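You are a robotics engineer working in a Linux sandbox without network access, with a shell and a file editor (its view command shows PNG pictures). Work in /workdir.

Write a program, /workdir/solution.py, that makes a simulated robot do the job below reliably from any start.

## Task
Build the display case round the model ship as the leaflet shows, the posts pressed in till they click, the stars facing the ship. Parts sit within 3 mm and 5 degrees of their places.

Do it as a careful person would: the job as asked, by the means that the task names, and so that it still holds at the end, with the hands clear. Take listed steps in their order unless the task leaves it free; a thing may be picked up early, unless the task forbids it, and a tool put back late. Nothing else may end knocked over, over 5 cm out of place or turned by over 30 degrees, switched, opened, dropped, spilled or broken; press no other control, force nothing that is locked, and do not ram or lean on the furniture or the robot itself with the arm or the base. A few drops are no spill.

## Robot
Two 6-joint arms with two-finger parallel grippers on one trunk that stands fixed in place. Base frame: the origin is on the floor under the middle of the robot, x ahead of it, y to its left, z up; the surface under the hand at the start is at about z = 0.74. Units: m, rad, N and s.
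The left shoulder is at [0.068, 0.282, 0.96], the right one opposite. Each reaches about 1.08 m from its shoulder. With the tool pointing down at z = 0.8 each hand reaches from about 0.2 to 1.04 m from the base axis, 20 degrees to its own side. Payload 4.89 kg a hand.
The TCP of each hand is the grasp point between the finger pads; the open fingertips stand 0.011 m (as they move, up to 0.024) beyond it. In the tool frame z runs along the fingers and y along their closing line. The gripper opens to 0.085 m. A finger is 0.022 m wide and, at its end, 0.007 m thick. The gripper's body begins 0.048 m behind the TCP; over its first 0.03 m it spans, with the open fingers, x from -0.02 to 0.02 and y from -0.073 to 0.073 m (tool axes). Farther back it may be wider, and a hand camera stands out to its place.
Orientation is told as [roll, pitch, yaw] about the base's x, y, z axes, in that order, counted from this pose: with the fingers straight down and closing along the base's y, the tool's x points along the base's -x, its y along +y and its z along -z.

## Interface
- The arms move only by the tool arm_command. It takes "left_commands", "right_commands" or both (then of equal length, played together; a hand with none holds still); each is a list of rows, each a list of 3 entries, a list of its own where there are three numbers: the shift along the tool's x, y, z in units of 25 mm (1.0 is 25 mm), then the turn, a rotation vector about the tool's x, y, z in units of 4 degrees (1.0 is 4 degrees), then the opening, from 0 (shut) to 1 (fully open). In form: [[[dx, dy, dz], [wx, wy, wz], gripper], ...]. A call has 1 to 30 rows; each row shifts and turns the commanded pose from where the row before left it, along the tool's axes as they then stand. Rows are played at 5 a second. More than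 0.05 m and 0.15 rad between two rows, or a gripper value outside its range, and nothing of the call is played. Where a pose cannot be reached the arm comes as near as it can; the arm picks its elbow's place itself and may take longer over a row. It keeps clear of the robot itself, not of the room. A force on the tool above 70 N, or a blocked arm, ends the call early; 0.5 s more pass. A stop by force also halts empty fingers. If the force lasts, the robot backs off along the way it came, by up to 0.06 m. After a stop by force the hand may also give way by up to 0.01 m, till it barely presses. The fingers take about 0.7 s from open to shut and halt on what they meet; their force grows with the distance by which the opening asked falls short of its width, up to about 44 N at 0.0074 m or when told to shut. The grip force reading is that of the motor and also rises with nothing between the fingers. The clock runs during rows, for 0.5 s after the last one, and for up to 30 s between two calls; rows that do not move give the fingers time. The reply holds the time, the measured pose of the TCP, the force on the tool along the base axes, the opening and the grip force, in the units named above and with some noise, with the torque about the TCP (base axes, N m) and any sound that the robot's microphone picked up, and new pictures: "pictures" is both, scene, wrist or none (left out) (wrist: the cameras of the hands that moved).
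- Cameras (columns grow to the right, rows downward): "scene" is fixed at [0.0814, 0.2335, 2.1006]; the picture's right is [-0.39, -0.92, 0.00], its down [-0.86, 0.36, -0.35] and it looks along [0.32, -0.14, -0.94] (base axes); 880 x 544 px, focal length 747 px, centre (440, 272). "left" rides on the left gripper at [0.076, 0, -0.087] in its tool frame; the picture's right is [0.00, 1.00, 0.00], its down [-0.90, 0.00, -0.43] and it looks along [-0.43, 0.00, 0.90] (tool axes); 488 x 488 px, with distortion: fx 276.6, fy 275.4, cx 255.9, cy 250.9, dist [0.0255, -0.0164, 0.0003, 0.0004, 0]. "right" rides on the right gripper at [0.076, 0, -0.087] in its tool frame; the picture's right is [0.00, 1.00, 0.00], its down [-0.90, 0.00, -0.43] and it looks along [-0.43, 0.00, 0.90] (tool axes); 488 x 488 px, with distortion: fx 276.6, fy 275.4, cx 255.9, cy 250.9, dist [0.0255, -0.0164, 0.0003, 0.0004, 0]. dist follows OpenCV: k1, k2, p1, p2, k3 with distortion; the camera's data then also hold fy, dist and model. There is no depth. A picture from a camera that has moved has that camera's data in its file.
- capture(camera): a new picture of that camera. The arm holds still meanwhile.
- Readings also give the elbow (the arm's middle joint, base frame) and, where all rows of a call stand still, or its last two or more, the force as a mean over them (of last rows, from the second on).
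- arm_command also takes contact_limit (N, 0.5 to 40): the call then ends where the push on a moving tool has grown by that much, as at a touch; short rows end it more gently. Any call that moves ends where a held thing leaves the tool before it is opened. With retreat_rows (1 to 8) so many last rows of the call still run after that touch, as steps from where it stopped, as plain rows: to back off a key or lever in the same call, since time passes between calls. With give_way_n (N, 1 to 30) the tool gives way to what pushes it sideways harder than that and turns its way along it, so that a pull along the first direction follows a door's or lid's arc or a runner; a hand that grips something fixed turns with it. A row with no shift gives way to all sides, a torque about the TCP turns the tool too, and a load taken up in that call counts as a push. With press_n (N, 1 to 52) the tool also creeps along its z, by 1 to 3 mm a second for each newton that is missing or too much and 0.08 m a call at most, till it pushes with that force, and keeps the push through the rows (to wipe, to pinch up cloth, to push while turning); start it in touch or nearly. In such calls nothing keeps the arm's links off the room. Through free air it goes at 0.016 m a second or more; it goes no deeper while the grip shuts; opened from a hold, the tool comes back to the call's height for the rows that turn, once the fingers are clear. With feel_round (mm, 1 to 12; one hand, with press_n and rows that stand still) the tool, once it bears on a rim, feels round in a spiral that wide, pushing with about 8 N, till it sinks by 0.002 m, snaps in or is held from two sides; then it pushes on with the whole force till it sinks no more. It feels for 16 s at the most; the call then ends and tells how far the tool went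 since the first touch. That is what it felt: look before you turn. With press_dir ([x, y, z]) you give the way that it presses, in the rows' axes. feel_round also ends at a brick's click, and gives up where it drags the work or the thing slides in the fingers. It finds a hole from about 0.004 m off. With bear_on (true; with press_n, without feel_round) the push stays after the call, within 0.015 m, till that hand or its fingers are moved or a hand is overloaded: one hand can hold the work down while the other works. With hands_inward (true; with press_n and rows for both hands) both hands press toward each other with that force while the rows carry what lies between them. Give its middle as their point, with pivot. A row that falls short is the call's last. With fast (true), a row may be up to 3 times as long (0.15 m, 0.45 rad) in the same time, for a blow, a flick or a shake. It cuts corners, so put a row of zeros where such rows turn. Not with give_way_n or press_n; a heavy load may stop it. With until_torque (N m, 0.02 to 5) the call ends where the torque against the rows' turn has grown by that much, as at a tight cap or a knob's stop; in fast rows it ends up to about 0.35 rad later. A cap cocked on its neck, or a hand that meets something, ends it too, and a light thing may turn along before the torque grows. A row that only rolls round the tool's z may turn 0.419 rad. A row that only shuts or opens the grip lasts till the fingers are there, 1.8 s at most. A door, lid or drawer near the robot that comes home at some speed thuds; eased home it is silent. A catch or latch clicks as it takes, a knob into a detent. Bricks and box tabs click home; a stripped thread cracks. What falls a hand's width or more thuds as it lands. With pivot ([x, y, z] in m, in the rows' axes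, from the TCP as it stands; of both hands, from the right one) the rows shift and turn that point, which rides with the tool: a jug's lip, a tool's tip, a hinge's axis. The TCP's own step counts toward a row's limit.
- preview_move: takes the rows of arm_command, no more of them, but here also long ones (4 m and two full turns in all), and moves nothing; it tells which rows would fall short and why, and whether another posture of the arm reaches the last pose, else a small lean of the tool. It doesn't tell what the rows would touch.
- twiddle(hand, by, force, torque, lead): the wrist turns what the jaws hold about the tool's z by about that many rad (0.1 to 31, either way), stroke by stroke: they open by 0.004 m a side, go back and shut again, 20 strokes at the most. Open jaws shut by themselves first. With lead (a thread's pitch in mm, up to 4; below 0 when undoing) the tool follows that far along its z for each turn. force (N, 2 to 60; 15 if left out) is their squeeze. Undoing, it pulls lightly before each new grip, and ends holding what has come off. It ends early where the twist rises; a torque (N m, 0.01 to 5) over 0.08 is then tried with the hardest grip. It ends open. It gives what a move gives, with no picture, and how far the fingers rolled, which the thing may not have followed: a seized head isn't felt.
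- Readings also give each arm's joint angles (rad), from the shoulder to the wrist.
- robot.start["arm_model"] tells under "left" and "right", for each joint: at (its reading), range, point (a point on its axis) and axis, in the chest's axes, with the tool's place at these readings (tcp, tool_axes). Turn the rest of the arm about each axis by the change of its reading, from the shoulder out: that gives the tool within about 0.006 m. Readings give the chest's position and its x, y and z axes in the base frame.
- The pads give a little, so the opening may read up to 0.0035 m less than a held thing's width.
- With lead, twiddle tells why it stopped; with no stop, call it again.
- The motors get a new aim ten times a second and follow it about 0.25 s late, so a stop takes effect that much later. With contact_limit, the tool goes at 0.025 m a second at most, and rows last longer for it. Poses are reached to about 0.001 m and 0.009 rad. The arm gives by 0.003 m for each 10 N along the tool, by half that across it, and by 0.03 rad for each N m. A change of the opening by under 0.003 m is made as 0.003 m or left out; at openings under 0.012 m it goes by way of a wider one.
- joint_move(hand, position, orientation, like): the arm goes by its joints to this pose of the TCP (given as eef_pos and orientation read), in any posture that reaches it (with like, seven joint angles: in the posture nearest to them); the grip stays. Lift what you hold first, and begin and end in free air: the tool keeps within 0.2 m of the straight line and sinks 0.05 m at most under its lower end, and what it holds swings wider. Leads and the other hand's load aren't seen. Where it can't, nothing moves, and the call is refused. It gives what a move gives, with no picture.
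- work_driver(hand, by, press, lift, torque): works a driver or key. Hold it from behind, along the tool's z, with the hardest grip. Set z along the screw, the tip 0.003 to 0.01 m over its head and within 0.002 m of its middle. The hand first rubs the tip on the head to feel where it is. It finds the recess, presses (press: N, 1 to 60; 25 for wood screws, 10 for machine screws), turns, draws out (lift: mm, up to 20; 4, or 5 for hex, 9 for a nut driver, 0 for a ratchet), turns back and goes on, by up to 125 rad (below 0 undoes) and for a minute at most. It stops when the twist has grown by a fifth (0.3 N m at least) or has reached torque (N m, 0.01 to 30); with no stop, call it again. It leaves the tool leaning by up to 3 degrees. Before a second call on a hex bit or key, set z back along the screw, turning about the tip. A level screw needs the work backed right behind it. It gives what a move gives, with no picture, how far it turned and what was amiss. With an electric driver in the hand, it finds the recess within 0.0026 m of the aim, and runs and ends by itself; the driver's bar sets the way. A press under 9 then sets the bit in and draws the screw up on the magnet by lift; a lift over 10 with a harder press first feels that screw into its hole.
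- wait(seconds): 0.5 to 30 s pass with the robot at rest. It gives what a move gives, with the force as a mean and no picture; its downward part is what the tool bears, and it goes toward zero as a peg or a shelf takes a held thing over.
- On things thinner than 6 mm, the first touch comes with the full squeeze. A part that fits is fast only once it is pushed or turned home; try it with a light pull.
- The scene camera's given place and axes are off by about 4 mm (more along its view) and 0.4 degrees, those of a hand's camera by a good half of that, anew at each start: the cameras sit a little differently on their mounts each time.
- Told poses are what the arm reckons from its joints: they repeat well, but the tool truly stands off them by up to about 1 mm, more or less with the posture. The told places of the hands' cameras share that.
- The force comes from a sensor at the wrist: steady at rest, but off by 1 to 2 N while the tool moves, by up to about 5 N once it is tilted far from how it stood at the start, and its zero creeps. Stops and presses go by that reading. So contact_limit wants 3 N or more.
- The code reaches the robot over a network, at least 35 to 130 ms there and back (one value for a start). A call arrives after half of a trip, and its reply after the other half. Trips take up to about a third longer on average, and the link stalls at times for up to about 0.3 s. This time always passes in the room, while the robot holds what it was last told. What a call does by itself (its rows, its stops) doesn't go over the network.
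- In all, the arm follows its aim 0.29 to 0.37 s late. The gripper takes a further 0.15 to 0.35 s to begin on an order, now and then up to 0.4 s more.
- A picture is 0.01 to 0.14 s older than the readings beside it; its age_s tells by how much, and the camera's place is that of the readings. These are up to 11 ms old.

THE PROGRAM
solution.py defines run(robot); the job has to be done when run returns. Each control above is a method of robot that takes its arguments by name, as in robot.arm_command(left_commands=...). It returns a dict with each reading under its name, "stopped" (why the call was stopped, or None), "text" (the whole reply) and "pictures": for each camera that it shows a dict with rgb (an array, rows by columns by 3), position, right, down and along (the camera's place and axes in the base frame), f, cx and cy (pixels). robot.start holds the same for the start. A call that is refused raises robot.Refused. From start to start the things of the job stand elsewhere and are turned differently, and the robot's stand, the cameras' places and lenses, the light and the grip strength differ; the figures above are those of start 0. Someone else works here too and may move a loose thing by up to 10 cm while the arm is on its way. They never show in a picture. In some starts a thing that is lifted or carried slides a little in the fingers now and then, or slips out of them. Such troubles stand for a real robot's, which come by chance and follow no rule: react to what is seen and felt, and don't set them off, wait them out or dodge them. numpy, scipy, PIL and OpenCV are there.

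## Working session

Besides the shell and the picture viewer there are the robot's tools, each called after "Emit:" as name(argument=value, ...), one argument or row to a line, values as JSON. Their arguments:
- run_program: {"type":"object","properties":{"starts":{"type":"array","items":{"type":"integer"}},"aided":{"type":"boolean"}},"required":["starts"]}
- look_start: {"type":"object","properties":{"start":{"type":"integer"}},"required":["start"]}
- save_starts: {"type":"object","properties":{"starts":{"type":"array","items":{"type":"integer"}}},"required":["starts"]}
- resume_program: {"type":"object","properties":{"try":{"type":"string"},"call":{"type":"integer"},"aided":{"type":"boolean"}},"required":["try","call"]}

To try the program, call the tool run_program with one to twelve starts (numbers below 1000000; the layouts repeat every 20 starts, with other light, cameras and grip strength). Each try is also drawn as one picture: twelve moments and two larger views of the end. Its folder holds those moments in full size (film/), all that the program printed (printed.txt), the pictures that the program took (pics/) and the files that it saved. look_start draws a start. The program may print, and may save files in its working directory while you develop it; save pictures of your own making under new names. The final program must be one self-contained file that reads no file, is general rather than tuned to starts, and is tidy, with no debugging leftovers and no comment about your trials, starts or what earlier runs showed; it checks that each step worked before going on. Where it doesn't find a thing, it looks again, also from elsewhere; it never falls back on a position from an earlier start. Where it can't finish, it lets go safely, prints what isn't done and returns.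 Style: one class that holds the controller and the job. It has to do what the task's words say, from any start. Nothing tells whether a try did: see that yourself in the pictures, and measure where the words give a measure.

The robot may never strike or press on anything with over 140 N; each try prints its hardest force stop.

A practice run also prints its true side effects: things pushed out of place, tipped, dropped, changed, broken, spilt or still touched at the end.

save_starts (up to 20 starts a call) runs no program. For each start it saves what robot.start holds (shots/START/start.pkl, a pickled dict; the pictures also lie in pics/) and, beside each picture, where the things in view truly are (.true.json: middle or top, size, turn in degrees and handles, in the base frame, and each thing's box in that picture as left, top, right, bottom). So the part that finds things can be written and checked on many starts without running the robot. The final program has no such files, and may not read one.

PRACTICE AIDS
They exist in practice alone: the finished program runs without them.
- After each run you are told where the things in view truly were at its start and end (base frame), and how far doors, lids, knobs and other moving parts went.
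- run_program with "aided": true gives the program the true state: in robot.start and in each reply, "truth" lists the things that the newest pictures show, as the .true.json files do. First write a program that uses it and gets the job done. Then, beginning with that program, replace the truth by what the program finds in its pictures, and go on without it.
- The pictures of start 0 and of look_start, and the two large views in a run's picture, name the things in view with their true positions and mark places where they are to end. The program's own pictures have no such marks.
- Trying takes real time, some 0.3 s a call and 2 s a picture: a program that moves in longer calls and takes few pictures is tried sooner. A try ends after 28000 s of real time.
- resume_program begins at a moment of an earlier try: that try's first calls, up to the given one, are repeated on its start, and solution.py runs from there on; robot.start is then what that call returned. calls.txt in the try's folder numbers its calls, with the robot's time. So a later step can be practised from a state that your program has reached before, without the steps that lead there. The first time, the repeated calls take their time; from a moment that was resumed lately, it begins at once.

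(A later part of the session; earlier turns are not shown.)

```bash
cd /workdir && sed -n 960,1290p solution.py
```

```text
    def set_plinth(self, plinth):
        """Notes the plinth's pose; the parts that are in go with it."""
        self.at['plinth'] = plinth
        self.at.update({name: self.place_of(name) for name in self.home})

    def follow_plinth(self, view, pivot):
        """Fits the plinth anew, with the posts that are in."""
        posts = [name for name in POSTS if name in self.home]
        group = [(PLINTH_RIM, HERE)] + [(POST, PARTS[name]['place']) for name in posts]
        screens = self.screens('plinth', *posts)
        plinth, support = self.fit(group, self.at['plinth'], [view], (2, 2, 0, 0, 0, 1), screens, pivot)
        if support < 0.45:
            self.lost['plinth'] = self.at['plinth']
            raise RuntimeError('the plinth is not where it was')
        self.set_plinth(plinth)

    def locate(self, name, views, loose):
        """Fits a part near where it is thought to be; the newest view has to bear that out."""
        guesses = [self.at[name] @ step(self.random.normal(0, loose) * MM_DEG * k) for k in (0, 0, 1, 1)]
        if name == 'ship' and name not in self.home and len(views) == 1 and self.find_ship(views) is not None:
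            guesses += [self.find_ship(views)] * 2
        T = max((self.fit_thing(name, guess, views, loose) for guess in guesses), key=lambda fit: fit[1])[0]
        if self.support([(SHAPES[name], HERE)], T, views[-1:], self.screens(name)) < 0.45:
            self.lose(name, 'is not where it was')
        self.at[name] = T

    def find_base_again(self, views):
        """Searches for the board and the plinth; the parts that wait on the board go with it."""
        board, plinth = self.at['board'], self.at['plinth']
        overview = views + [self.look('scene')]
        self.at['board'] = at_height(self.search('board', self.find_board, overview), board[2, 3])
        self.at.update({name: self.at['board'] @ inv(board) @ self.at[name] for name in PARTS if name in self.at})
        guess = at_height(self.search('plinth', self.find_plinth, overview), plinth[2, 3])
        views = self.look_round(guess[:, 3], OVERHEAD, CLOSE_STATIONS)
        self.set_plinth(self.fit([(PLINTH_RIM, HERE)], guess, views, (5, 5, 0, 0, 0, 3))[0])

    def find_and_confirm(self, name, views):
        """The pose of a part that some views show, if a close look bears it out."""
        finder = self.find_ship if name == 'ship' else functools.partial(self.find_fallen, name)
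        rough = finder(views)
        if rough is None:
            return None
        self.at[name] = rough
        corners = apply(rough, SHAPES[name]['wires'])
        close = self.look_round(corners.mean((0, 1)), corners[..., 2].max() + 0.05, CLOSE_STATIONS)
        guesses = [T for T in (self.at.pop(name), finder(views + close)) if T is not None]
        self.sightings[name] = close if len(close) > 1 else close + views
        T, support = max((self.refit(name, T, self.sightings[name], 6) for T in guesses), key=lambda fit: fit[1])
        return T if support > 0.55 else None

    def find_again(self, name):
        """Searches for a thing, first round where it was last."""
        last = self.lost[name]
        views = self.look_round(last[:, 3], OVERHEAD, STATIONS)
        if name == 'plinth':
            self.find_base_again(views)
        else:
            self.at.pop(name, None)
            T = self.search(name, functools.partial(self.find_and_confirm, name), views)
            if name in PANELS:
                T = max((T @ turn for turn in PANEL_TURNS), key=lambda U: np.trace(inv(last) @ U))
            self.at[name] = self.orient_stars(T, self.sightings[name]) if name == 'starry panel' else T
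        del self.lost[name]

    # ----- The job -----

    def place_of(self, name):
        return self.at['plinth'] @ PARTS[name]['place']

    def stand_of(self, name):
        return self.at['board'] @ self.stand[name]

    def targets(self, name):
        """The poses in which a part is in its place, those in which it is on its stand, and any on the table."""
        turns, rests = PARTS[name]['turns'], PARTS[name].get('rests', ())
        targets = [self.place_of(name) @ turns, self.stand_of(name) @ [*turns, HALF_TURN]]
        return targets + [self.at['board'] @ FORECOURT @ rest @ turns for rest in rests]

    @staticmethod
    def hover(name):
        """How far over its place a part hangs free, even if it has slid down in the fingers."""
        return PARTS[name]['depth'] + PARTS[name]['play'] + 0.006

    def serves(self, hand, name, tool, backs, spare):
        """Whether a hand can take up a pose on a part, and the poses over it and back from it, with height to spare."""
        tools = [tool, *(tool @ pose(*back) for back in [(0, 0, -0.02), (0, 0, -0.05), *backs])]
        raised = [shifted(T, z=spare) for T in [shifted(tool, z=self.hover(name)), *tools[2:]]]
        return self.is_clear(tools, PARTS[name]['opening'], 0.5 * MM) and self.in_reach(hand, [tool, *raised])

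    def plan_placing(self, hand, name, targets, hold, spare=0.0):
        """The easiest of the targets that a hand with this hold on a part can bring it to, if any."""
        for target in targets[np.argsort(effort(targets @ hold))]:
            if effort(target @ hold) < 150 and self.serves(hand, name, target @ hold, (), spare):
                return target
        return None

    def plan_grasp(self, name):
        """The easiest hand and tool pose to take a part with, so that it can go to its place or else be set down
        for a better grip; None and None if there are none. After repeated fumbles other grips get their chance."""
        part, ways = PARTS[name], self.targets(name)
        costs, holds = part['holds']
        tools = (self.at[name] @ part['turns'])[:, None] @ holds
        onward = [effort(targets[:, None] @ holds).min(0) + (0, 40, 150)[min(k, 2)] for k, targets in enumerate(ways)]
        costs = costs + effort(tools) + np.array(onward)[:, None]
        costs = np.add.outer([30.0 * (hand != part['hand']) for hand in HANDS], costs)
        costs += np.random.default_rng(self.fumbles).uniform(0, 10 * max(self.fumbles - 2, 0), costs.shape)
        spare = 0.03 / self.fumbles
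        can_take = functools.cache(lambda side, k: self.serves(HANDS[side], name, tools[k], part['looks'], spare))
        for side, way, turn, hold in np.argwhere(costs < 300)[np.argsort(costs[costs < 300])]:
            if (can_take(side, (turn, hold))
                    and self.plan_placing(HANDS[side], name, ways[way], holds[hold], 0.012) is not None):
                self.at[name] = self.at[name] @ part['turns'][turn]
                return HANDS[side], tools[turn, hold]
        return None, None

    def draw_aside(self, name):
        """Sets the shut fingertips on a lying post and draws it away from what it lies against."""
        middle = self.at[name] @ pose(z=0.045)
        across = np.arctan2(middle[1, 2], middle[0, 2]) % np.pi - np.pi / 2
        over = pose(*middle[:3, 3], across) @ pose(z=0.012 + fingertips(0)) @ DOWN
        for side in (1, -1):
            tool, way = over @ pose(0.005 * side), 0.03 * side * over[:3, 0]
            drawn = POST, shifted(self.at[name], *way / 2 + [0, 0, 0.003])
            if self.is_clear([tool], 0, 0) and not any(collide(drawn, thing, 0) for thing in self.things(name)):
                self.set_opening(0.0)
                self.travel(shifted(tool, z=0.02))
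                self.rise(-0.03, stride=0.003, touch=3)
                self.press(4, rows=2)
                self.move(shifted(self.aim[self.hand], *way), stride=0.003, touch=8)
                self.rise(0.04, stride=0.01)
                return

    def approach(self, name, back):
        """Brings the best hand to a pose back from its grip on a part, and gives that grip's tool pose."""
        hand, tool = self.plan_grasp(name)
        if hand is None:
            if name in POSTS:
                self.draw_aside(name)
            self.lose(name, 'lay where no hand could take it')
        self.use(hand)
        self.set_opening(PARTS[name]['opening'])
        self.travel(tool @ pose(*back))
        return tool

    def fetch(self, name):
        """Looks at a part, grips it and lifts it."""
        part, views = PARTS[name], self.sightings.pop(name, [])
        self.fumbles += 1
        for look in part['looks']:
            self.approach(name, look)
            views.append(self.look())
            self.locate(name, views, part['loose'])
        tool = self.approach(name, (0, 0, -0.05))
        if (self.settle_on(tool @ pose(z=-0.045), STILL)
                or self.move(self.aim[self.hand] @ pose(z=0.045), stride=0.005, touch=5)):
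            self.draw_back(0.04)
            self.lose(name, 'could not be reached for something in the way')
        self.set_opening(0.0)
        if not 0.6 < self.width() / part['width'] < 1.6:
            self.set_opening(part['opening'])
            self.draw_back(0.05)
            self.lose(name, 'was not between the fingers')
        grasp = inv(tool) @ self.at.pop(name)
        if name == 'ship':  # the pads turn it square to them
            grasp = step(np.r_[STILL, np.cross(grasp[:3, 1], [0, np.sign(grasp[1, 1]), 0])]) @ grasp
            grasp[1, 3] = 0
        self.grasp = step(twist_of(inv(self.tool()) @ tool) * [1, 0, 1, 0, 1, 0]) @ grasp
        self.held, self.fumbles, self.tries = name, 0, 0
        self.home.discard(name)
        self.rise(0.02, stride=0.008)

    def holding_at(self, T, height):
        """The tool's pose with the held part at a height over a pose."""
        return shifted(T, z=height) @ inv(self.grasp)

    def hover_over(self, T):
        """Carries the held part over a pose, looks, and fits the part anew: it may have slid in the fingers."""
        name, part = self.held, PARTS[self.held]
        if name == 'ship' and norm((self.held_pose() - self.at['plinth'])[:2, 3]) > 0.25:
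            self.travel(self.holding_at(shifted(T, *(self.stand_of(name) - T)[:3, 3]), 0.035), ROUND_THE_RACKS)
        self.travel(self.holding_at(T, self.hover(name)))
        view = self.look()
        if part['slide']:
            pads = shifted(self.held_pose(), *(self.tool() @ pose(z=0.018) - self.held_pose())[:3, 3])
            fits = [self.fit_thing(name, shifted(self.held_pose(), z=-drop), [view], part['slide'], pads)
                    for drop in np.arange(-0.006, part['play'], 0.003)]
            found, support = max(fits, key=lambda fit: fit[1])
            if support > 0.5:
                self.grasp = inv(self.tool()) @ found
        return view

    def lower_into(self, T, feel):
        """Lowers the held part into a pose by touch; with feel it searches round where it is stopped.
        Returns how far over the pose it has ended."""
        part = PARTS[self.held]
        foot = apply(self.grasp, [0, 0, part['shape']['low'][2]])
        if not self.settle_on(self.holding_at(T, part['depth'] + 0.005), foot):
            self.rise(-part['depth'] - 0.01, stride=0.003, touch=5)
        if feel and self.held not in PANELS and (self.held_pose() - T)[2, 3] > part['slack']:
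            self.press(8, rows=2, feel_round=3)
        return (self.held_pose() - T)[2, 3]

    def let_go(self, T):
        """Takes the push off without lifting, opens the fingers and draws them back."""
        name = self.held
        self.move(at_height(self.aim[self.hand], self.tool()[2, 3] - 0.7 * MM))
        self.held, self.at[name] = None, T
        self.set_opening(PARTS[name]['opening'])
        self.draw_back(0.05)

    def set_down(self):
        """Puts the held part on its stand or else on the table in front of the board, if need be just as it is held."""
        name = self.held
        stands = (self.plan_placing(self.hand, name, targets, inv(self.grasp)) for targets in self.targets(name)[1:])
        stand = next((T for T in stands if T is not None), None)
        if stand is None:
            corners = apply(self.held_pose(), SHAPES[name]['wires']).reshape(-1, 3)
            base = np.r_[corners[:, :2].mean(0), corners[:, 2].min()]
            stand = shifted(self.held_pose(), *(self.at['board'] @ FORECOURT)[:3, 3] - base)
        self.hover_over(stand)
        for aside in (0, 1, -1, 2, -2, 0):
            if self.lower_into(stand @ pose(aside * MM), feel=True) < min(PARTS[name]['slack'], 0.8 * RACK_HEIGHT * MM):
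                break
        self.let_go(stand)

    def seat(self, name):
        """Puts the held part in its place; if its grip does not serve, it is set down to be taken afresh."""
        part = PARTS[name]
        place = self.plan_placing(self.hand, name, self.targets(name)[0], inv(self.grasp))
        self.tries += 1
        if place is None or self.tries > 3:
            self.set_down()
            self.lose(name, 'was set down for a new grip')
        within = inv(self.at['plinth']) @ place
        self.follow_plinth(self.hover_over(place), place)
        place, self.clicked = self.at['plinth'] @ within, False
        if self.lower_into(place, feel=self.tries > 1) > part['slack']:
            self.rise(0.015, stride=0.005)
            raise RuntimeError(f'the {name} did not go in')
        for force in part['forces'][:4 if norm(lean(self.tool())) < 10 * DEG else 1]:
            if not self.clicked and (self.held_pose() - place)[2, 3] > -0.003:
                self.press(force)
        down = self.clicked if name in POSTS else abs((self.held_pose() - place)[2, 3]) < 1.5 * MM
        self.let_go(place)
        if down:
            self.home.add(name)

    def push_home(self, name):
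        """Pushes on the top of a part with the fingertips, and so feels whether it is down."""
        part = PARTS[name]
        self.use(part['hand'])
        top = self.place_of(name) @ pose(*part['top']) @ pose(z=fingertips(part['gap']))
        tools = top @ QUARTER_TURNS @ DOWN
        tool = tools[np.abs(heading(tools) - heading(self.tool())).argmin()]
        self.travel(shifted(tool, z=0.02))
        self.set_opening(part['gap'])
        self.clicked = False
        touched = self.settle_on(shifted(tool, z=0.014), [0, 0, 0.02]) or self.rise(-0.02, stride=0.003, touch=4)
        for force in part['forces']:
            if touched and not self.clicked and (self.tool() - tool)[2, 3] < 0.008:
                self.press(force)
        height = (self.tool() - tool)[2, 3]
        self.rise(0.03, stride=0.01)
        if not self.clicked and abs(height) > 1.5 * MM:
            self.lose(name, f'was felt {height / MM:.0f} mm off its height')
        self.home.add(name)

    def is_in(self, name):
        """Whether a part has gone into its place, though maybe not yet all the way down."""
        errors = [twist_of(inv(place) @ self.at[name]) for place in self.targets(name)[0]]
        return any(norm(e[:2]) < 0.003 and abs(e[2]) < PARTS[name]['slack'] and norm(e[3:]) < 5 * DEG for e in errors)

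    def inspect(self, name):
        """Looks from above whether a part is in its place, and whether the ship is still in its own."""
        self.travel(self.at['plinth'] @ pose(z=0.16) @ DOWN)
        self.set_opening(FULL_OPENING)
        view = self.look()
        self.follow_plinth(view, self.at['plinth'])
        for checked in [name] + ['ship'] * (name not in ('ship', 'cover')):
            spread = (0.7, 0.4, 1, 0.1, 0.5, 0.3) if checked in PANELS else np.multiply(PARTS[checked]['loose'], 0.5)
            self.locate(checked, [view], spread)
            if checked == 'starry panel':
                self.at[checked] = self.orient_stars(self.at[checked], [view])
            if not self.is_in(checked):
                self.lose(checked, 'is not in its place')
            self.at[checked] = self.place_of(checked)
            self.done.add(checked)

    def undone(self):
        return [name for name in PARTS if name not in self.done]

    def install_next(self):
        """Gets the first part that is not yet in its place there, from whatever state it is in."""
        for name in list(self.lost):
            self.find_again(name)
        name = self.held or self.undone()[0]
        if not self.held and not self.is_in(name):
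            self.fetch(name)
        if self.held:
            self.seat(name)
        if name not in self.home:
            self.push_home(name)
        self.inspect(name)

    def persist(self, action):
        """Tries a step till it works; tells whether it did."""
        stuck = False
        for _ in range(ATTEMPTS):
            before = self.tool()
            try:
                if stuck:
                    self.unwind()
                action()
                return True
            except (RuntimeError, ValueError, self.robot.Refused) as trouble:
                print(f"{self.reading['t']:.0f} s: {trouble}")
                stuck = norm((self.tool() - before)[:3, 3]) < 0.01
        return False

    def build(self):
        """Does the whole job; however far it gets, it puts down what it holds, parks the hand and reports."""
        going = self.persist(self.survey)
        while going and self.undone():
            going = self.persist(self.install_next)
        self.persist(lambda: self.held and self.set_down())
        self.persist(lambda: self.travel(PARKED[self.hand]))
        print('Not done: ' + ', '.join(self.undone()) if self.undone() else 'The display case is built.')


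def run(robot):
    CaseBuilder(robot).build()
```

Emit:
run_program(
  starts=[244,245,246,247,248,249,250,251,252,253,254,255],
)

```text
start 244: the program ran to its end; ended at 564 s after 269 calls; force stops 0; side effects: none; picture: runs/030_start244/film.png
truly, at the start (base frame, m): model ship middle [0.824, 0.42, 0.764], turned 102.0 degrees; short clear panel middle [0.653, 0.225, 0.794], turned -90.0 degrees; short clear panel middle [0.703, 0.225, 0.794], turned -90.0 degrees; long clear panel middle [0.753, 0.225, 0.794], turned -90.0 degrees; starry panel middle [0.803, 0.225, 0.794], turned -90.0 degrees; clear cover middle [0.778, -0.25, 0.772], turned -90.0 degrees; corner post middle [0.628, -0.165, 0.808], turned -90.0 degrees; corner post middle [0.628, -0.225, 0.808], turned -90.0 degrees; corner post middle [0.628, -0.285, 0.808], turned -90.0 degrees; corner post middle [0.628, -0.345, 0.808], turned -90.0 degrees; black plinth middle [0.723, 0.0, 0.774], turned -90.0 degrees; project board middle [0.728, 0.0, 0.756], turned -90.0 degrees
truly, at the end (base frame, m): model ship middle [0.723, -0.008, 0.806], turned -90.0 degrees; short clear panel middle [0.724, 0.086, 0.818], turned -1.0 degrees; short clear panel middle [0.721, -0.086, 0.818], turned -1.0 degrees; long clear panel middle [0.667, 0.001, 0.818], turned -91.0 degrees; starry panel middle [0.779, 0.0, 0.818], turned -91.0 degrees; clear cover middle [0.723, 0.0, 0.877], turned -91.0 degrees; corner post middle [0.78, 0.085, 0.817], turned -91.0 degrees; corner post middle [0.668, 0.087, 0.817], turned -90.0 degrees; corner post middle [0.778, -0.087, 0.817], turned -91.0 degrees; corner post middle [0.666, -0.085, 0.817], turned -91.0 degrees
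The display case is built.

start 245: the program ran to its end; ended at 550 s after 274 calls; force stops 0; side effects: none; picture: runs/030_start245/film.png
truly, at the start (base frame, m): model ship middle [0.896, 0.464, 0.755], turned 56.0 degrees; short clear panel middle [0.653, 0.225, 0.794], turned -90.0 degrees; short clear panel middle [0.703, 0.225, 0.794], turned -90.0 degrees; long clear panel middle [0.753, 0.225, 0.794], turned -90.0 degrees; starry panel middle [0.803, 0.225, 0.794], turned -90.0 degrees; clear cover middle [0.778, -0.25, 0.772], turned -90.0 degrees; corner post middle [0.628, -0.165, 0.808], turned -90.0 degrees; corner post middle [0.628, -0.225, 0.808], turned -90.0 degrees; corner post middle [0.628, -0.285, 0.808], turned -90.0 degrees; corner post middle [0.628, -0.345, 0.808], turned -90.0 degrees; black plinth middle [0.723, 0.0, 0.774], turned -90.0 degrees; project board middle [0.728, 0.0, 0.756], turned -90.0 degrees; leaflet middle [0.983, 0.0, 0.873], turned -90.0 degrees
truly, at the end (base frame, m): model ship middle [0.724, -0.007, 0.806], turned -90.0 degrees; short clear panel middle [0.724, 0.087, 0.818], turned 0.0 degrees; short clear panel middle [0.724, -0.085, 0.818], turned 0.0 degrees; long clear panel middle [0.668, 0.0, 0.818], turned -90.0 degrees; starry panel middle [0.78, 0.001, 0.818], turned -90.0 degrees; clear cover middle [0.724, 0.001, 0.877], turned -90.0 degrees; corner post middle [0.779, 0.087, 0.817], turned -90.0 degrees; corner post middle [0.667, 0.087, 0.817], turned -90.0 degrees; corner post middle [0.78, -0.085, 0.817], turned -90.0 degrees; corner post middle [0.668, -0.085, 0.817], turned -90.0 degrees
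The display case is built.

start 246: the program ran to its end; ended at 592 s after 287 calls; force stops 0; side effects: none; picture: runs/030_start246/film.png
truly, at the start (base frame, m): model ship middle [0.628, 0.311, 0.764], turned 152.0 degrees; short clear panel middle [0.703, 0.225, 0.794], turned -90.0 degrees; short clear panel middle [0.753, 0.225, 0.794], turned -90.0 degrees; long clear panel middle [0.803, 0.225, 0.794], turned -90.0 degrees; starry panel middle [0.853, 0.225, 0.794], turned -90.0 degrees; clear cover middle [0.828, -0.25, 0.772], turned -90.0 degrees; corner post middle [0.678, -0.165, 0.808], turned -90.0 degrees; corner post middle [0.678, -0.225, 0.808], turned -90.0 degrees; corner post middle [0.678, -0.285, 0.808], turned -90.0 degrees; corner post middle [0.678, -0.345, 0.808], turned -90.0 degrees
truly, at the end (base frame, m): model ship middle [0.773, -0.008, 0.806], turned -90.0 degrees; short clear panel middle [0.774, -0.087, 0.818], turned 0.0 degrees; short clear panel middle [0.773, 0.086, 0.818], turned 0.0 degrees; long clear panel middle [0.717, -0.001, 0.818], turned -90.0 degrees; starry panel middle [0.829, 0.0, 0.818], turned -90.0 degrees; clear cover middle [0.774, 0.0, 0.877], turned -90.0 degrees; corner post middle [0.829, 0.086, 0.817], turned -90.0 degrees; corner post middle [0.717, 0.085, 0.817], turned -89.0 degrees; corner post middle [0.83, -0.086, 0.817], turned -89.0 degrees; corner post middle [0.718, -0.087, 0.817], turned -89.0 degrees
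The display case is built.

start 247: the program ran to its end; ended at 566 s after 271 calls; force stops 0; side effects: none; picture: runs/030_start247/film.png
truly, at the start (base frame, m): model ship middle [0.622, 0.092, 0.764], turned -134.0 degrees; short clear panel middle [0.703, 0.225, 0.794], turned -90.0 degrees; short clear panel middle [0.753, 0.225, 0.794], turned -90.0 degrees; long clear panel middle [0.803, 0.225, 0.794], turned -90.0 degrees; starry panel middle [0.853, 0.225, 0.794], turned -90.0 degrees; clear cover middle [0.828, -0.25, 0.772], turned -90.0 degrees; corner post middle [0.678, -0.165, 0.808], turned -90.0 degrees; corner post middle [0.678, -0.225, 0.808], turned -90.0 degrees; corner post middle [0.678, -0.285, 0.808], turned -90.0 degrees; corner post middle [0.678, -0.345, 0.808], turned -90.0 degrees; black plinth middle [0.773, 0.0, 0.774], turned -90.0 degrees; project board middle [0.778, 0.0, 0.756], turned -90.0 degrees
truly, at the end (base frame, m): model ship middle [0.773, -0.008, 0.806], turned -91.0 degrees; short clear panel middle [0.774, 0.086, 0.818], turned -1.0 degrees; short clear panel middle [0.773, -0.086, 0.818], turned 0.0 degrees; long clear panel middle [0.718, 0.0, 0.818], turned -91.0 degrees; starry panel middle [0.829, 0.0, 0.818], turned -91.0 degrees; clear cover middle [0.774, -0.001, 0.877], turned -91.0 degrees; corner post middle [0.83, 0.085, 0.817], turned -91.0 degrees; corner post middle [0.718, 0.086, 0.817], turned -90.0 degrees; corner post middle [0.829, -0.087, 0.817], turned -90.0 degrees; corner post middle [0.717, -0.086, 0.817], turned -90.0 degrees
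The display case is built.

start 248: the program ran to its end; ended at 539 s after 285 calls; force stops 0; side effects: none; picture: runs/030_start248/film.png
truly, at the start (base frame, m): model ship middle [0.683, 0.43, 0.764], turned 69.0 degrees; short clear panel middle [0.603, 0.225, 0.794], turned -90.0 degrees; short clear panel middle [0.653, 0.225, 0.794], turned -90.0 degrees; long clear panel middle [0.703, 0.225, 0.794], turned -90.0 degrees; starry panel middle [0.753, 0.225, 0.794], turned -90.0 degrees; clear cover middle [0.728, -0.25, 0.772], turned -90.0 degrees; corner post middle [0.578, -0.165, 0.808], turned -90.0 degrees; corner post middle [0.578, -0.225, 0.808], turned -90.0 degrees; corner post middle [0.578, -0.285, 0.808], turned -90.0 degrees; corner post middle [0.578, -0.345, 0.808], turned -90.0 degrees; black plinth middle [0.673, 0.0, 0.774], turned -90.0 degrees; project board middle [0.678, 0.0, 0.756], turned -90.0 degrees; leaflet middle [0.933, 0.0, 0.873], turned -90.0 degrees
truly, at the end (base frame, m): model ship middle [0.674, -0.007, 0.806], turned -90.0 degrees; short clear panel middle [0.674, -0.085, 0.818], turned -1.0 degrees; short clear panel middle [0.675, 0.087, 0.818], turned 0.0 degrees; long clear panel middle [0.618, 0.002, 0.818], turned -91.0 degrees; starry panel middle [0.73, 0.0, 0.818], turned -91.0 degrees; clear cover middle [0.675, 0.001, 0.877], turned -91.0 degrees; corner post middle [0.731, 0.087, 0.817], turned -90.0 degrees; corner post middle [0.619, 0.088, 0.817], turned -91.0 degrees; corner post middle [0.73, -0.085, 0.817], turned -90.0 degrees; corner post middle [0.618, -0.084, 0.817], turned -90.0 degrees
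The display case is built.

start 249: the program ran to its end; ended at 622 s after 312 calls; force stops 0; side effects: none; picture: runs/030_start249/film.png
truly, at the start (base frame, m): model ship middle [0.698, 0.379, 0.764], turned -13.0 degrees; short clear panel middle [0.703, 0.225, 0.794], turned -90.0 degrees; short clear panel middle [0.753, 0.225, 0.794], turned -90.0 degrees; long clear panel middle [0.803, 0.225, 0.794], turned -90.0 degrees; starry panel middle [0.853, 0.225, 0.794], turned -90.0 degrees; clear cover middle [0.828, -0.25, 0.772], turned -90.0 degrees; corner post middle [0.678, -0.165, 0.808], turned -90.0 degrees; corner post middle [0.678, -0.225, 0.808], turned -90.0 degrees; corner post middle [0.678, -0.285, 0.808], turned -90.0 degrees; corner post middle [0.678, -0.345, 0.808], turned -90.0 degrees; black plinth middle [0.773, 0.0, 0.774], turned -90.0 degrees; project board middle [0.778, 0.0, 0.756], turned -90.0 degrees
truly, at the end (base frame, m): model ship middle [0.773, -0.008, 0.806], turned -90.0 degrees; short clear panel middle [0.773, -0.086, 0.818], turned 0.0 degrees; short clear panel middle [0.774, 0.086, 0.818], turned 0.0 degrees; long clear panel middle [0.717, 0.0, 0.818], turned -90.0 degrees; starry panel middle [0.829, 0.0, 0.818], turned -90.0 degrees; clear cover middle [0.773, 0.0, 0.877], turned -90.0 degrees; corner post middle [0.83, 0.086, 0.817], turned -91.0 degrees; corner post middle [0.718, 0.086, 0.817], turned -90.0 degrees; corner post middle [0.829, -0.086, 0.817], turned -90.0 degrees; corner post middle [0.717, -0.086, 0.817], turned -91.0 degrees
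596 s: the cover did not go in
The display case is built.

start 250: the program ran to its end; ended at 571 s after 284 calls; force stops 0; side effects: none; picture: runs/030_start250/film.png
truly, at the start (base frame, m): model ship middle [0.71, 0.365, 0.764], turned 161.0 degrees; short clear panel middle [0.703, 0.225, 0.794], turned -90.0 degrees; short clear panel middle [0.753, 0.225, 0.794], turned -90.0 degrees; long clear panel middle [0.803, 0.225, 0.794], turned -90.0 degrees; starry panel middle [0.853, 0.225, 0.794], turned -90.0 degrees; clear cover middle [0.828, -0.25, 0.772], turned -90.0 degrees; corner post middle [0.678, -0.165, 0.808], turned -90.0 degrees; corner post middle [0.678, -0.225, 0.808], turned -90.0 degrees; corner post middle [0.678, -0.285, 0.808], turned -90.0 degrees; corner post middle [0.678, -0.345, 0.808], turned -90.0 degrees; black plinth middle [0.773, 0.0, 0.774], turned -90.0 degrees; project board middle [0.778, 0.0, 0.756], turned -90.0 degrees
truly, at the end (base frame, m): model ship middle [0.774, -0.008, 0.806], turned -90.0 degrees; short clear panel middle [0.773, -0.086, 0.818], turned -1.0 degrees; short clear panel middle [0.775, 0.086, 0.818], turned -1.0 degrees; long clear panel middle [0.718, 0.0, 0.818], turned -91.0 degrees; starry panel middle [0.83, -0.001, 0.818], turned -91.0 degrees; clear cover middle [0.774, 0.0, 0.877], turned -91.0 degrees; corner post middle [0.831, 0.085, 0.817], turned -90.0 degrees; corner post middle [0.719, 0.086, 0.817], turned -91.0 degrees; corner post middle [0.829, -0.087, 0.817], turned -91.0 degrees; corner post middle [0.717, -0.086, 0.817], turned -91.0 degrees
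The display case is built.

start 251: the program ran to its end; ended at 555 s after 281 calls; force stops 0; side effects: none; picture: runs/030_start251/film.png
truly, at the start (base frame, m): model ship middle [0.767, 0.493, 0.755], turned -67.0 degrees; short clear panel middle [0.703, 0.225, 0.794], turned -90.0 degrees; short clear panel middle [0.753, 0.225, 0.794], turned -90.0 degrees; long clear panel middle [0.803, 0.225, 0.794], turned -90.0 degrees; starry panel middle [0.853, 0.225, 0.794], turned -90.0 degrees; clear cover middle [0.828, -0.25, 0.772], turned -90.0 degrees; corner post middle [0.678, -0.165, 0.808], turned -90.0 degrees; corner post middle [0.678, -0.225, 0.808], turned -90.0 degrees; corner post middle [0.678, -0.285, 0.808], turned -90.0 degrees; corner post middle [0.678, -0.345, 0.808], turned -90.0 degrees; black plinth middle [0.773, 0.0, 0.774], turned -90.0 degrees; project board middle [0.778, 0.0, 0.756], turned -90.0 degrees
truly, at the end (base frame, m): model ship middle [0.774, -0.007, 0.806], turned -90.0 degrees; short clear panel middle [0.775, -0.085, 0.818], turned 0.0 degrees; short clear panel middle [0.775, 0.087, 0.818], turned 0.0 degrees; long clear panel middle [0.718, 0.001, 0.818], turned -90.0 degrees; starry panel middle [0.83, 0.001, 0.818], turned -90.0 degrees; clear cover middle [0.775, 0.001, 0.877], turned -90.0 degrees; corner post middle [0.83, 0.087, 0.817], turned -90.0 degrees; corner post middle [0.718, 0.087, 0.817], turned -90.0 degrees; corner post middle [0.83, -0.085, 0.817], turned -90.0 degrees; corner post middle [0.718, -0.085, 0.817], turned -90.0 degrees
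The display case is built.

start 252: the program ran to its end; ended at 573 s after 282 calls; force stops 0; side effects: none; picture: runs/030_start252/film.png
truly, at the start (base frame, m): model ship middle [0.97, 0.466, 0.755], turned -4.0 degrees; short clear panel middle [0.703, 0.225, 0.794], turned -90.0 degrees; short clear panel middle [0.753, 0.225, 0.794], turned -90.0 degrees; long clear panel middle [0.803, 0.225, 0.794], turned -90.0 degrees; starry panel middle [0.853, 0.225, 0.794], turned -90.0 degrees; clear cover middle [0.828, -0.25, 0.772], turned -90.0 degrees; corner post middle [0.678, -0.165, 0.808], turned -90.0 degrees; corner post middle [0.678, -0.225, 0.808], turned -90.0 degrees; corner post middle [0.678, -0.285, 0.808], turned -90.0 degrees; corner post middle [0.678, -0.345, 0.808], turned -90.0 degrees; black plinth middle [0.773, 0.0, 0.774], turned -90.0 degrees; project board middle [0.778, 0.0, 0.756], turned -90.0 degrees
truly, at the end (base frame, m): model ship middle [0.774, -0.009, 0.806], turned -90.0 degrees; short clear panel middle [0.774, -0.087, 0.818], turned 0.0 degrees; short clear panel middle [0.774, 0.085, 0.818], turned 0.0 degrees; long clear panel middle [0.718, -0.001, 0.818], turned -90.0 degrees; starry panel middle [0.83, -0.001, 0.818], turned -90.0 degrees; clear cover middle [0.774, -0.001, 0.877], turned -90.0 degrees; corner post middle [0.83, 0.085, 0.817], turned -90.0 degrees; corner post middle [0.718, 0.086, 0.817], turned -90.0 degrees; corner post middle [0.83, -0.087, 0.817], turned -90.0 degrees; corner post middle [0.718, -0.086, 0.817], turned -90.0 degrees
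The display case is built.

start 253: the program ran to its end; ended at 545 s after 281 calls; force stops 0; side effects: none; picture: runs/030_start253/film.png
truly, at the start (base frame, m): model ship middle [0.681, 0.351, 0.764], turned -119.0 degrees; short clear panel middle [0.703, 0.225, 0.794], turned -90.0 degrees; short clear panel middle [0.753, 0.225, 0.794], turned -90.0 degrees; long clear panel middle [0.803, 0.225, 0.794], turned -90.0 degrees; starry panel middle [0.853, 0.225, 0.794], turned -90.0 degrees; clear cover middle [0.828, -0.25, 0.772], turned -90.0 degrees; corner post middle [0.678, -0.165, 0.808], turned -90.0 degrees; corner post middle [0.678, -0.225, 0.808], turned -90.0 degrees; corner post middle [0.678, -0.285, 0.808], turned -90.0 degrees; corner post middle [0.678, -0.345, 0.808], turned -90.0 degrees; black plinth middle [0.773, 0.0, 0.774], turned -90.0 degrees; project board middle [0.778, 0.0, 0.756], turned -90.0 degrees
truly, at the end (base frame, m): model ship middle [0.773, -0.008, 0.806], turned -90.0 degrees; short clear panel middle [0.773, -0.086, 0.818], turned 0.0 degrees; short clear panel middle [0.774, 0.086, 0.818], turned 0.0 degrees; long clear panel middle [0.717, 0.0, 0.818], turned -90.0 degrees; starry panel middle [0.829, -0.001, 0.818], turned -90.0 degrees; clear cover middle [0.773, -0.001, 0.877], turned -90.0 degrees; corner post middle [0.829, 0.085, 0.817], turned -90.0 degrees; corner post middle [0.717, 0.086, 0.817], turned -91.0 degrees; corner post middle [0.828, -0.087, 0.817], turned -90.0 degrees; corner post middle [0.716, -0.086, 0.817], turned -91.0 degrees
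The display case is built.

start 254: the program ran to its end; ended at 1242 s after 506 calls; force stops 0; side effects: none; picture: runs/030_start254/film.png
truly, at the start (base frame, m): model ship middle [0.444, 0.24, 0.761], turned 119.0 degrees; short clear panel middle [0.553, 0.225, 0.794], turned -90.0 degrees; short clear panel middle [0.603, 0.225, 0.794], turned -90.0 degrees; long clear panel middle [0.653, 0.225, 0.794], turned -90.0 degrees; starry panel middle [0.703, 0.225, 0.794], turned -90.0 degrees; clear cover middle [0.678, -0.25, 0.772], turned -90.0 degrees; corner post middle [0.528, -0.165, 0.808], turned -90.0 degrees; corner post middle [0.528, -0.225, 0.808], turned -90.0 degrees; corner post middle [0.528, -0.285, 0.808], turned -90.0 degrees; corner post middle [0.528, -0.345, 0.808], turned -90.0 degrees; black plinth middle [0.623, 0.0, 0.774], turned -90.0 degrees; project board middle [0.628, 0.0, 0.756], turned -90.0 degrees; leaflet middle [0.883, 0.0, 0.873], turned -90.0 degrees
truly, at the end (base frame, m): model ship middle [0.624, -0.007, 0.806], turned -90.0 degrees; short clear panel middle [0.475, 0.228, 0.75], turned -94.0 degrees; short clear panel middle [0.624, -0.085, 0.818], turned 0.0 degrees; long clear panel middle [0.653, 0.225, 0.794], turned -90.0 degrees; starry panel middle [0.68, 0.001, 0.818], turned -90.0 degrees; clear cover middle [0.678, -0.25, 0.772], turned -90.0 degrees; corner post middle [0.679, 0.087, 0.817], turned -90.0 degrees; corner post middle [0.567, 0.087, 0.817], turned -90.0 degrees; corner post middle [0.68, -0.085, 0.817], turned -90.0 degrees; corner post middle [0.568, -0.085, 0.817], turned -90.0 degrees
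415 s: the left panel slipped out of the fingers
468 s: the left panel lay where no hand could take it
527 s: the left panel lay where no hand could take it
589 s: the left panel lay where no hand could take it
653 s: the left panel lay where no hand could take it
716 s: the left panel lay where no hand could take it
780 s: the left panel lay where no hand could take it
843 s: the left panel lay where no hand could take it
907 s: the left panel lay where no hand could take it
972 s: the left panel lay where no hand could take it
1036 s: the left panel lay where no hand could take it
1099 s: the left panel lay where no hand could take it
1163 s: the left panel lay where no hand could take it
1227 s: the left panel lay where no hand could take it
Not done: left panel, front panel, cover

start 255: the program ran to its end; ended at 562 s after 281 calls; force stops 0; side effects: none; picture: runs/030_start255/film.png
truly, at the start (base frame, m): model ship middle [0.666, 0.428, 0.763], turned -77.0 degrees; short clear panel middle [0.603, 0.225, 0.794], turned -90.0 degrees; short clear panel middle [0.653, 0.225, 0.794], turned -90.0 degrees; long clear panel middle [0.703, 0.225, 0.794], turned -90.0 degrees; starry panel middle [0.753, 0.225, 0.794], turned -90.0 degrees; clear cover middle [0.728, -0.25, 0.772], turned -90.0 degrees; corner post middle [0.578, -0.165, 0.808], turned -90.0 degrees; corner post middle [0.578, -0.225, 0.808], turned -90.0 degrees; corner post middle [0.578, -0.285, 0.808], turned -90.0 degrees; corner post middle [0.578, -0.345, 0.808], turned -90.0 degrees; black plinth middle [0.673, 0.0, 0.774], turned -90.0 degrees; project board middle [0.678, 0.0, 0.756], turned -90.0 degrees
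truly, at the end (base frame, m): model ship middle [0.673, -0.007, 0.806], turned -90.0 degrees; short clear panel middle [0.673, 0.087, 0.818], turned 0.0 degrees; short clear panel middle [0.673, -0.085, 0.818], turned 0.0 degrees; long clear panel middle [0.617, 0.001, 0.818], turned -90.0 degrees; starry panel middle [0.729, 0.0, 0.818], turned -90.0 degrees; clear cover middle [0.673, 0.001, 0.877], turned -90.0 degrees; corner post middle [0.729, 0.087, 0.817], turned -90.0 degrees; corner post middle [0.617, 0.087, 0.817], turned -90.0 degrees; corner post middle [0.729, -0.085, 0.817], turned -90.0 degrees; corner post middle [0.617, -0.085, 0.817], turned -90.0 degrees
The display case is built.
```

View /workdir/runs/030_start254/film.png

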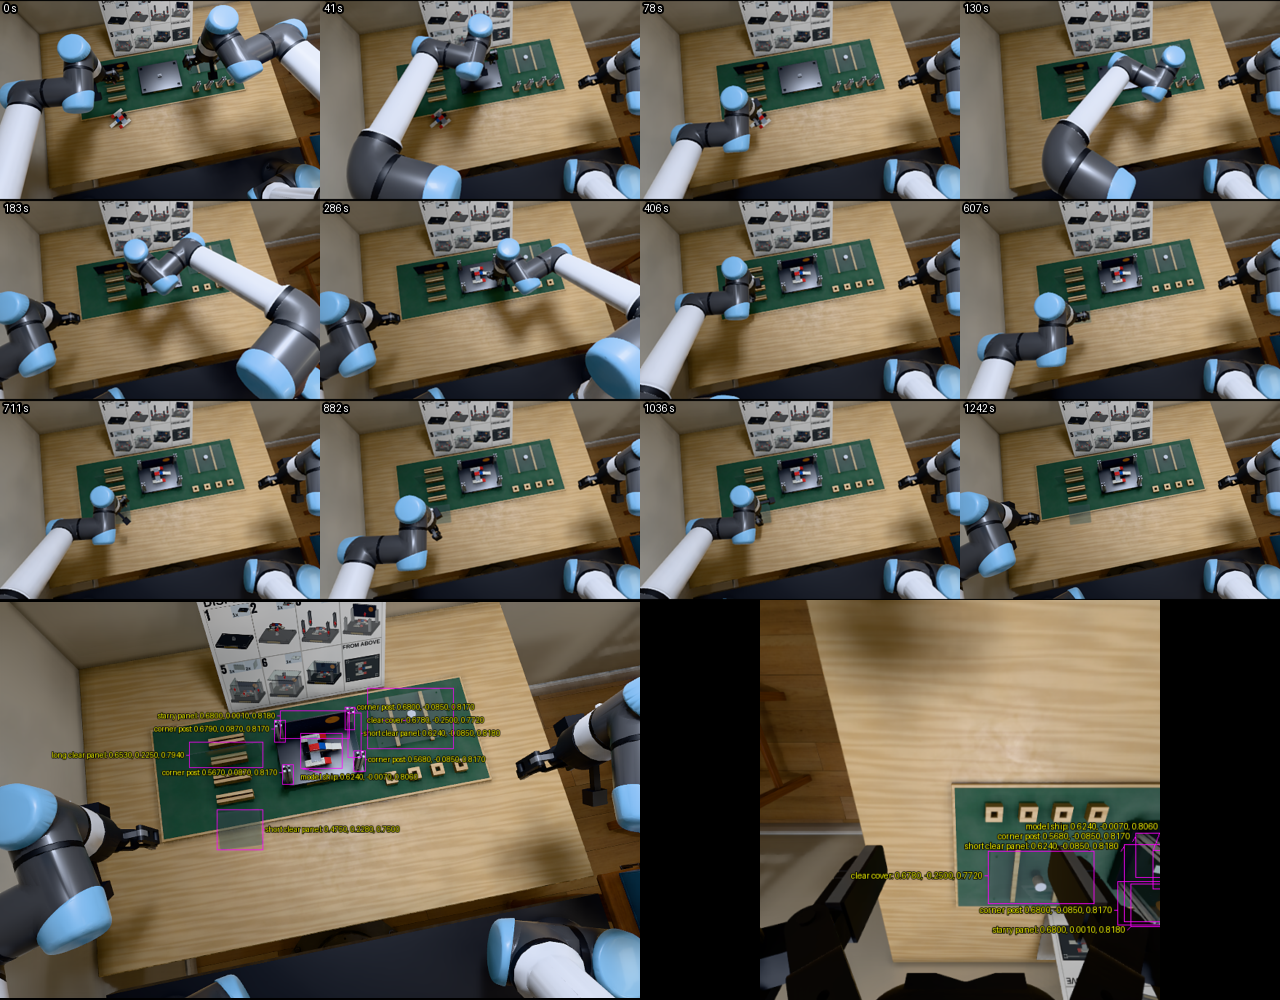

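```bash
cd /workdir && cp solution.py dev/solution_v6_tested.py && cp -r dev/src dev/src_v6 && awk '$1>=205 && $1<=235' runs/030_start254/calls.txt | cut -c1-120; ls runs/030_start254/pics | tr '\n' ' ' | cut -c1-2500; echo; ls dev | tr '\n' ' '; echo; cat dev/build.sh; cat dev/w_drop.py; cat dev/w_planA.py dev/w_planB.py dev/w_planC.py; cat dev/w_resume.py dev/w_r1.py
```

```text
205 384.5 s arm_command
206 386.4 s arm_command
207 387.9 s arm_command
208 388.9 s arm_command
209 390.2 s arm_command
210 391.9 s arm_command
211 393.9 s arm_command
212 395.6 s arm_command
213 396.7 s arm_command
214 399.1 s arm_command
215 403.4 s arm_command
216 404.4 s arm_command
217 406.2 s arm_command
218 407.1 s arm_command
219 409.7 s arm_command
220 411.2 s arm_command
221 412.7 s arm_command
222 414.6 s arm_command
223 418.7 s arm_command
224 420.5 s arm_command
225 421.6 s arm_command
226 423.7 s arm_command
227 424.8 s arm_command
228 426.9 s arm_command
229 428.0 s arm_command
230 430.1 s arm_command
231 431.1 s arm_command
232 434.6 s arm_command
233 435.7 s arm_command
234 441.4 s arm_command
235 442.5 s arm_command
000_left.json 000_left.png 000_right.json 000_right.png 000_scene.json 000_scene.png 004_scene.json 004_scene.png 005_left.json 005_left.png 006_right.json 006_right.png 008_right.json 008_right.png 014_right.json 014_right.png 016_right.json 016_right.png 020_right.json 020_right.png 022_right.json 022_right.png 027_left.json 027_left.png 032_left.json 032_left.png 035_left.json 035_left.png 038_left.json 038_left.png 040_left.json 040_left.png 043_left.json 043_left.png 046_left.json 046_left.png 050_left.json 050_left.png 052_left.json 052_left.png 063_left.json 063_left.png 075_left.json 075_left.png 079_left.json 079_left.png 087_left.json 087_left.png 105_left.json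 105_left.png 110_right.json 110_right.png 122_right.json 122_right.png 133_right.json 133_right.png 137_right.json 137_right.png 145_right.json 145_right.png 176_right.json 176_right.png 179_right.json 179_right.png 187_right.json 187_right.png 202_right.json 202_right.png 207_left.json 207_left.png 216_left.json 216_left.png 230_left.json 230_left.png 234_left.json 234_left.png 241_left.json 241_left.png 253_left.json 253_left.png 256_left.json 256_left.png 266_left.json 266_left.png 268_left.json 268_left.png 270_left.json 270_left.png 273_left.json 273_left.png 275_left.json 275_left.png 277_left.json 277_left.png 280_left.json 280_left.png 282_left.json 282_left.png 284_left.json 284_left.png 286_left.json 286_left.png 289_left.json 289_left.png 291_left.json 291_left.png 293_left.json 293_left.png 295_left.json 295_left.png 297_left.json 297_left.png 299_left.json 299_left.png 302_left.json 302_left.png 304_left.json 304_left.png 306_left.json 306_left.png 308_left.json 308_left.png 313_left.json 313_left.png 315_left.json 315_left.png 317_left.json 317_left.png 319_left.json 319_left.png 321_left.json 321_left.png 323_left.json 323_left.png 326_left.json 326_left.png 328_left.json 328_left.png 330_left.json 330_left.png 332_left.json 332_left.png 337_left.json 337_left.png 339_left.json 339_left.png 341_left.json 341_left.png 343_left.json 343_left.png 345_left.json 345_left.png 347_left.json 347_left.png 349_left.json 349_left.png 352_left.json 352_left.png 354_left.json 354_left.png 356_left.json 356_left.png 360_left.json 360_left.png 363_left.json 363_left.png 365_left.json 365_left.png 367_left.json 367_left.png 369_left.json 369_left.png 371_left.json 371_left.png 373_left.json 373_left.png 375_left.json 375_left.png 378_left.json 378_left.png 380_left.json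 380_left.png 384_lef

base.py build.sh e1.py e2.py e3.py e4.py e5.py ed.py f1.py f13.txt f14.txt f2.py f3.py f4.py found_013.pkl found_014.pkl geo.py m0.txt m1.txt mock.py models.py o13.txt o14.txt off.py pl.py prog.py refine.py show.py showdrops.py solution_v6_tested.py src src_v1 src_v2 src_v3 src_v4 src_v5 src_v6 t1.py t10.py t11.py t12.py t13.py t14.py t15.py t2.py t3.py t4.py t5.py t6.py t7.py t8.py t9.py tools.py vis.py w_collect.py w_drop.py w_log.py w_planA.py w_planB.py w_planC.py w_r1.py w_resume.py w_run.py 
#!/bin/bash
# usage: build.sh [dev tail files...]  -> solution.py ; always also dev/prog.py (plain)
cd /workdir
python3 - "$@" <<'P'
import sys,glob
parts=[open(f).read().rstrip('\n') for f in sorted(glob.glob('dev/src/*.py'))]
src='\n\n'.join(parts)+'\n'
open('dev/prog.py','w').write(src)
if sys.argv[1:]!=['-']:
    open('solution.py','w').write(src+''.join('\n\n'+open(f).read() for f in sys.argv[1:]))
P
import zlib
class Drop(Dev):
    """lets chosen parts fall at a random moment of the carry"""
    plan = {}; left = None; last = None
    def fetch(s, name):
        s.left = None; super().fetch(name); s.left = s.plan.pop(name, None)
    def move(s, *corners, **k):
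        if s.held and s.left is not None and norm((corners[-1] @ s.grasp - s.at['plinth'])[:2, 3]) < 0.15:
            poses = [s.aim[s.hand]] + line([s.aim[s.hand], *corners], 0.035, 0.12)
            n = int(round(s.left * (len(poses) - 1))); poses = poses[:n + 3]
            steps = [twist_of(inv(a) @ b) for a, b in zip(poses, poses[1:])] + [np.zeros(6)] * (n + 5 - len(poses))
            rows = [[(t[:3] / 0.025).tolist(), (t[3:] / (4 * DEG)).tolist(), 0.0 if i < n - 1 else (PARTS[s.held]['width'] + 0.005) / FULL_OPENING] for i, t in enumerate(steps)]
            for i in range(0, len(rows), 30): s.reading = s.robot.arm_command(**{s.hand + '_commands': rows[i:i + 30]})
            s.aim[s.hand] = poses[-1]; name = s.held; s.at[name] = s.held_pose(); s.held = None; s.say('DROP', name, 'share %.2f' % s.left, 'at', F(apply(inv(s.at['board']), apply(poses[min(n, len(poses) - 1)] @ s.grasp, STILL)) / MM)); s.left = None
            s.opening[s.hand] = 0.04; s.lose(name, 'was dropped (forced)')
        return super().move(*corners, **k)
    def undone(s):
        u = super().undone()
        return u if s.last is None or s.last in u or s.held else []
def run(robot):
    tap = Tap(robot); c = Drop(tap); tap.owner = c
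    rng = np.random.default_rng(zlib.crc32(robot.start['pictures']['scene']['rgb'].tobytes()))
    c.plan, c.last = make_plan(rng); c.build()
def make_plan(rng):
    return {n: rng.uniform(0.15, 1.0) for n in PANELS[rng.integers(0, 3):] + ['cover']}, None
def make_plan(rng):
    plan = {n: rng.uniform(0.15, 1.0) for n in rng.permutation(POSTS)[:3]}
    if rng.random() < 0.5: plan['ship'] = rng.uniform(0.6, 1.0)
    return plan, POSTS[-1]
def make_plan(rng):
    plan = {n: rng.uniform(0.15, 1.0) for n in rng.permutation(POSTS)[:2]}
    plan['cover'] = rng.uniform(0.25, 1.0)
    return plan, None
def run(robot):
    first = pickle.load(open(f'/workdir/shots/{START}/start.pkl', 'rb')); d = pickle.load(open(STATE, 'rb'))
    tap = Tap(robot); now = robot.start; tap.start = first
    c = Dev(tap); tap.owner = c; c.reading = now
    for k in ('mount', 'at', 'held', 'grasp', 'hand', 'lost', 'home', 'done', 'stand', 'level', 'opening', 'tries'): setattr(c, k, d[k])
    c.aim = {h: c.tool(h) for h in HANDS}; c.survey = lambda: None
    tweak(c); c.build()
START, STATE = 149, '/workdir/runs/019_start149/v045.pkl'
ATTEMPTS = 5
def tweak(c):
    u = c.undone; c.undone = lambda: u() if 'front left post' in u() else []
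    c.lost['front left post'] = c.at.pop('front left post')
```

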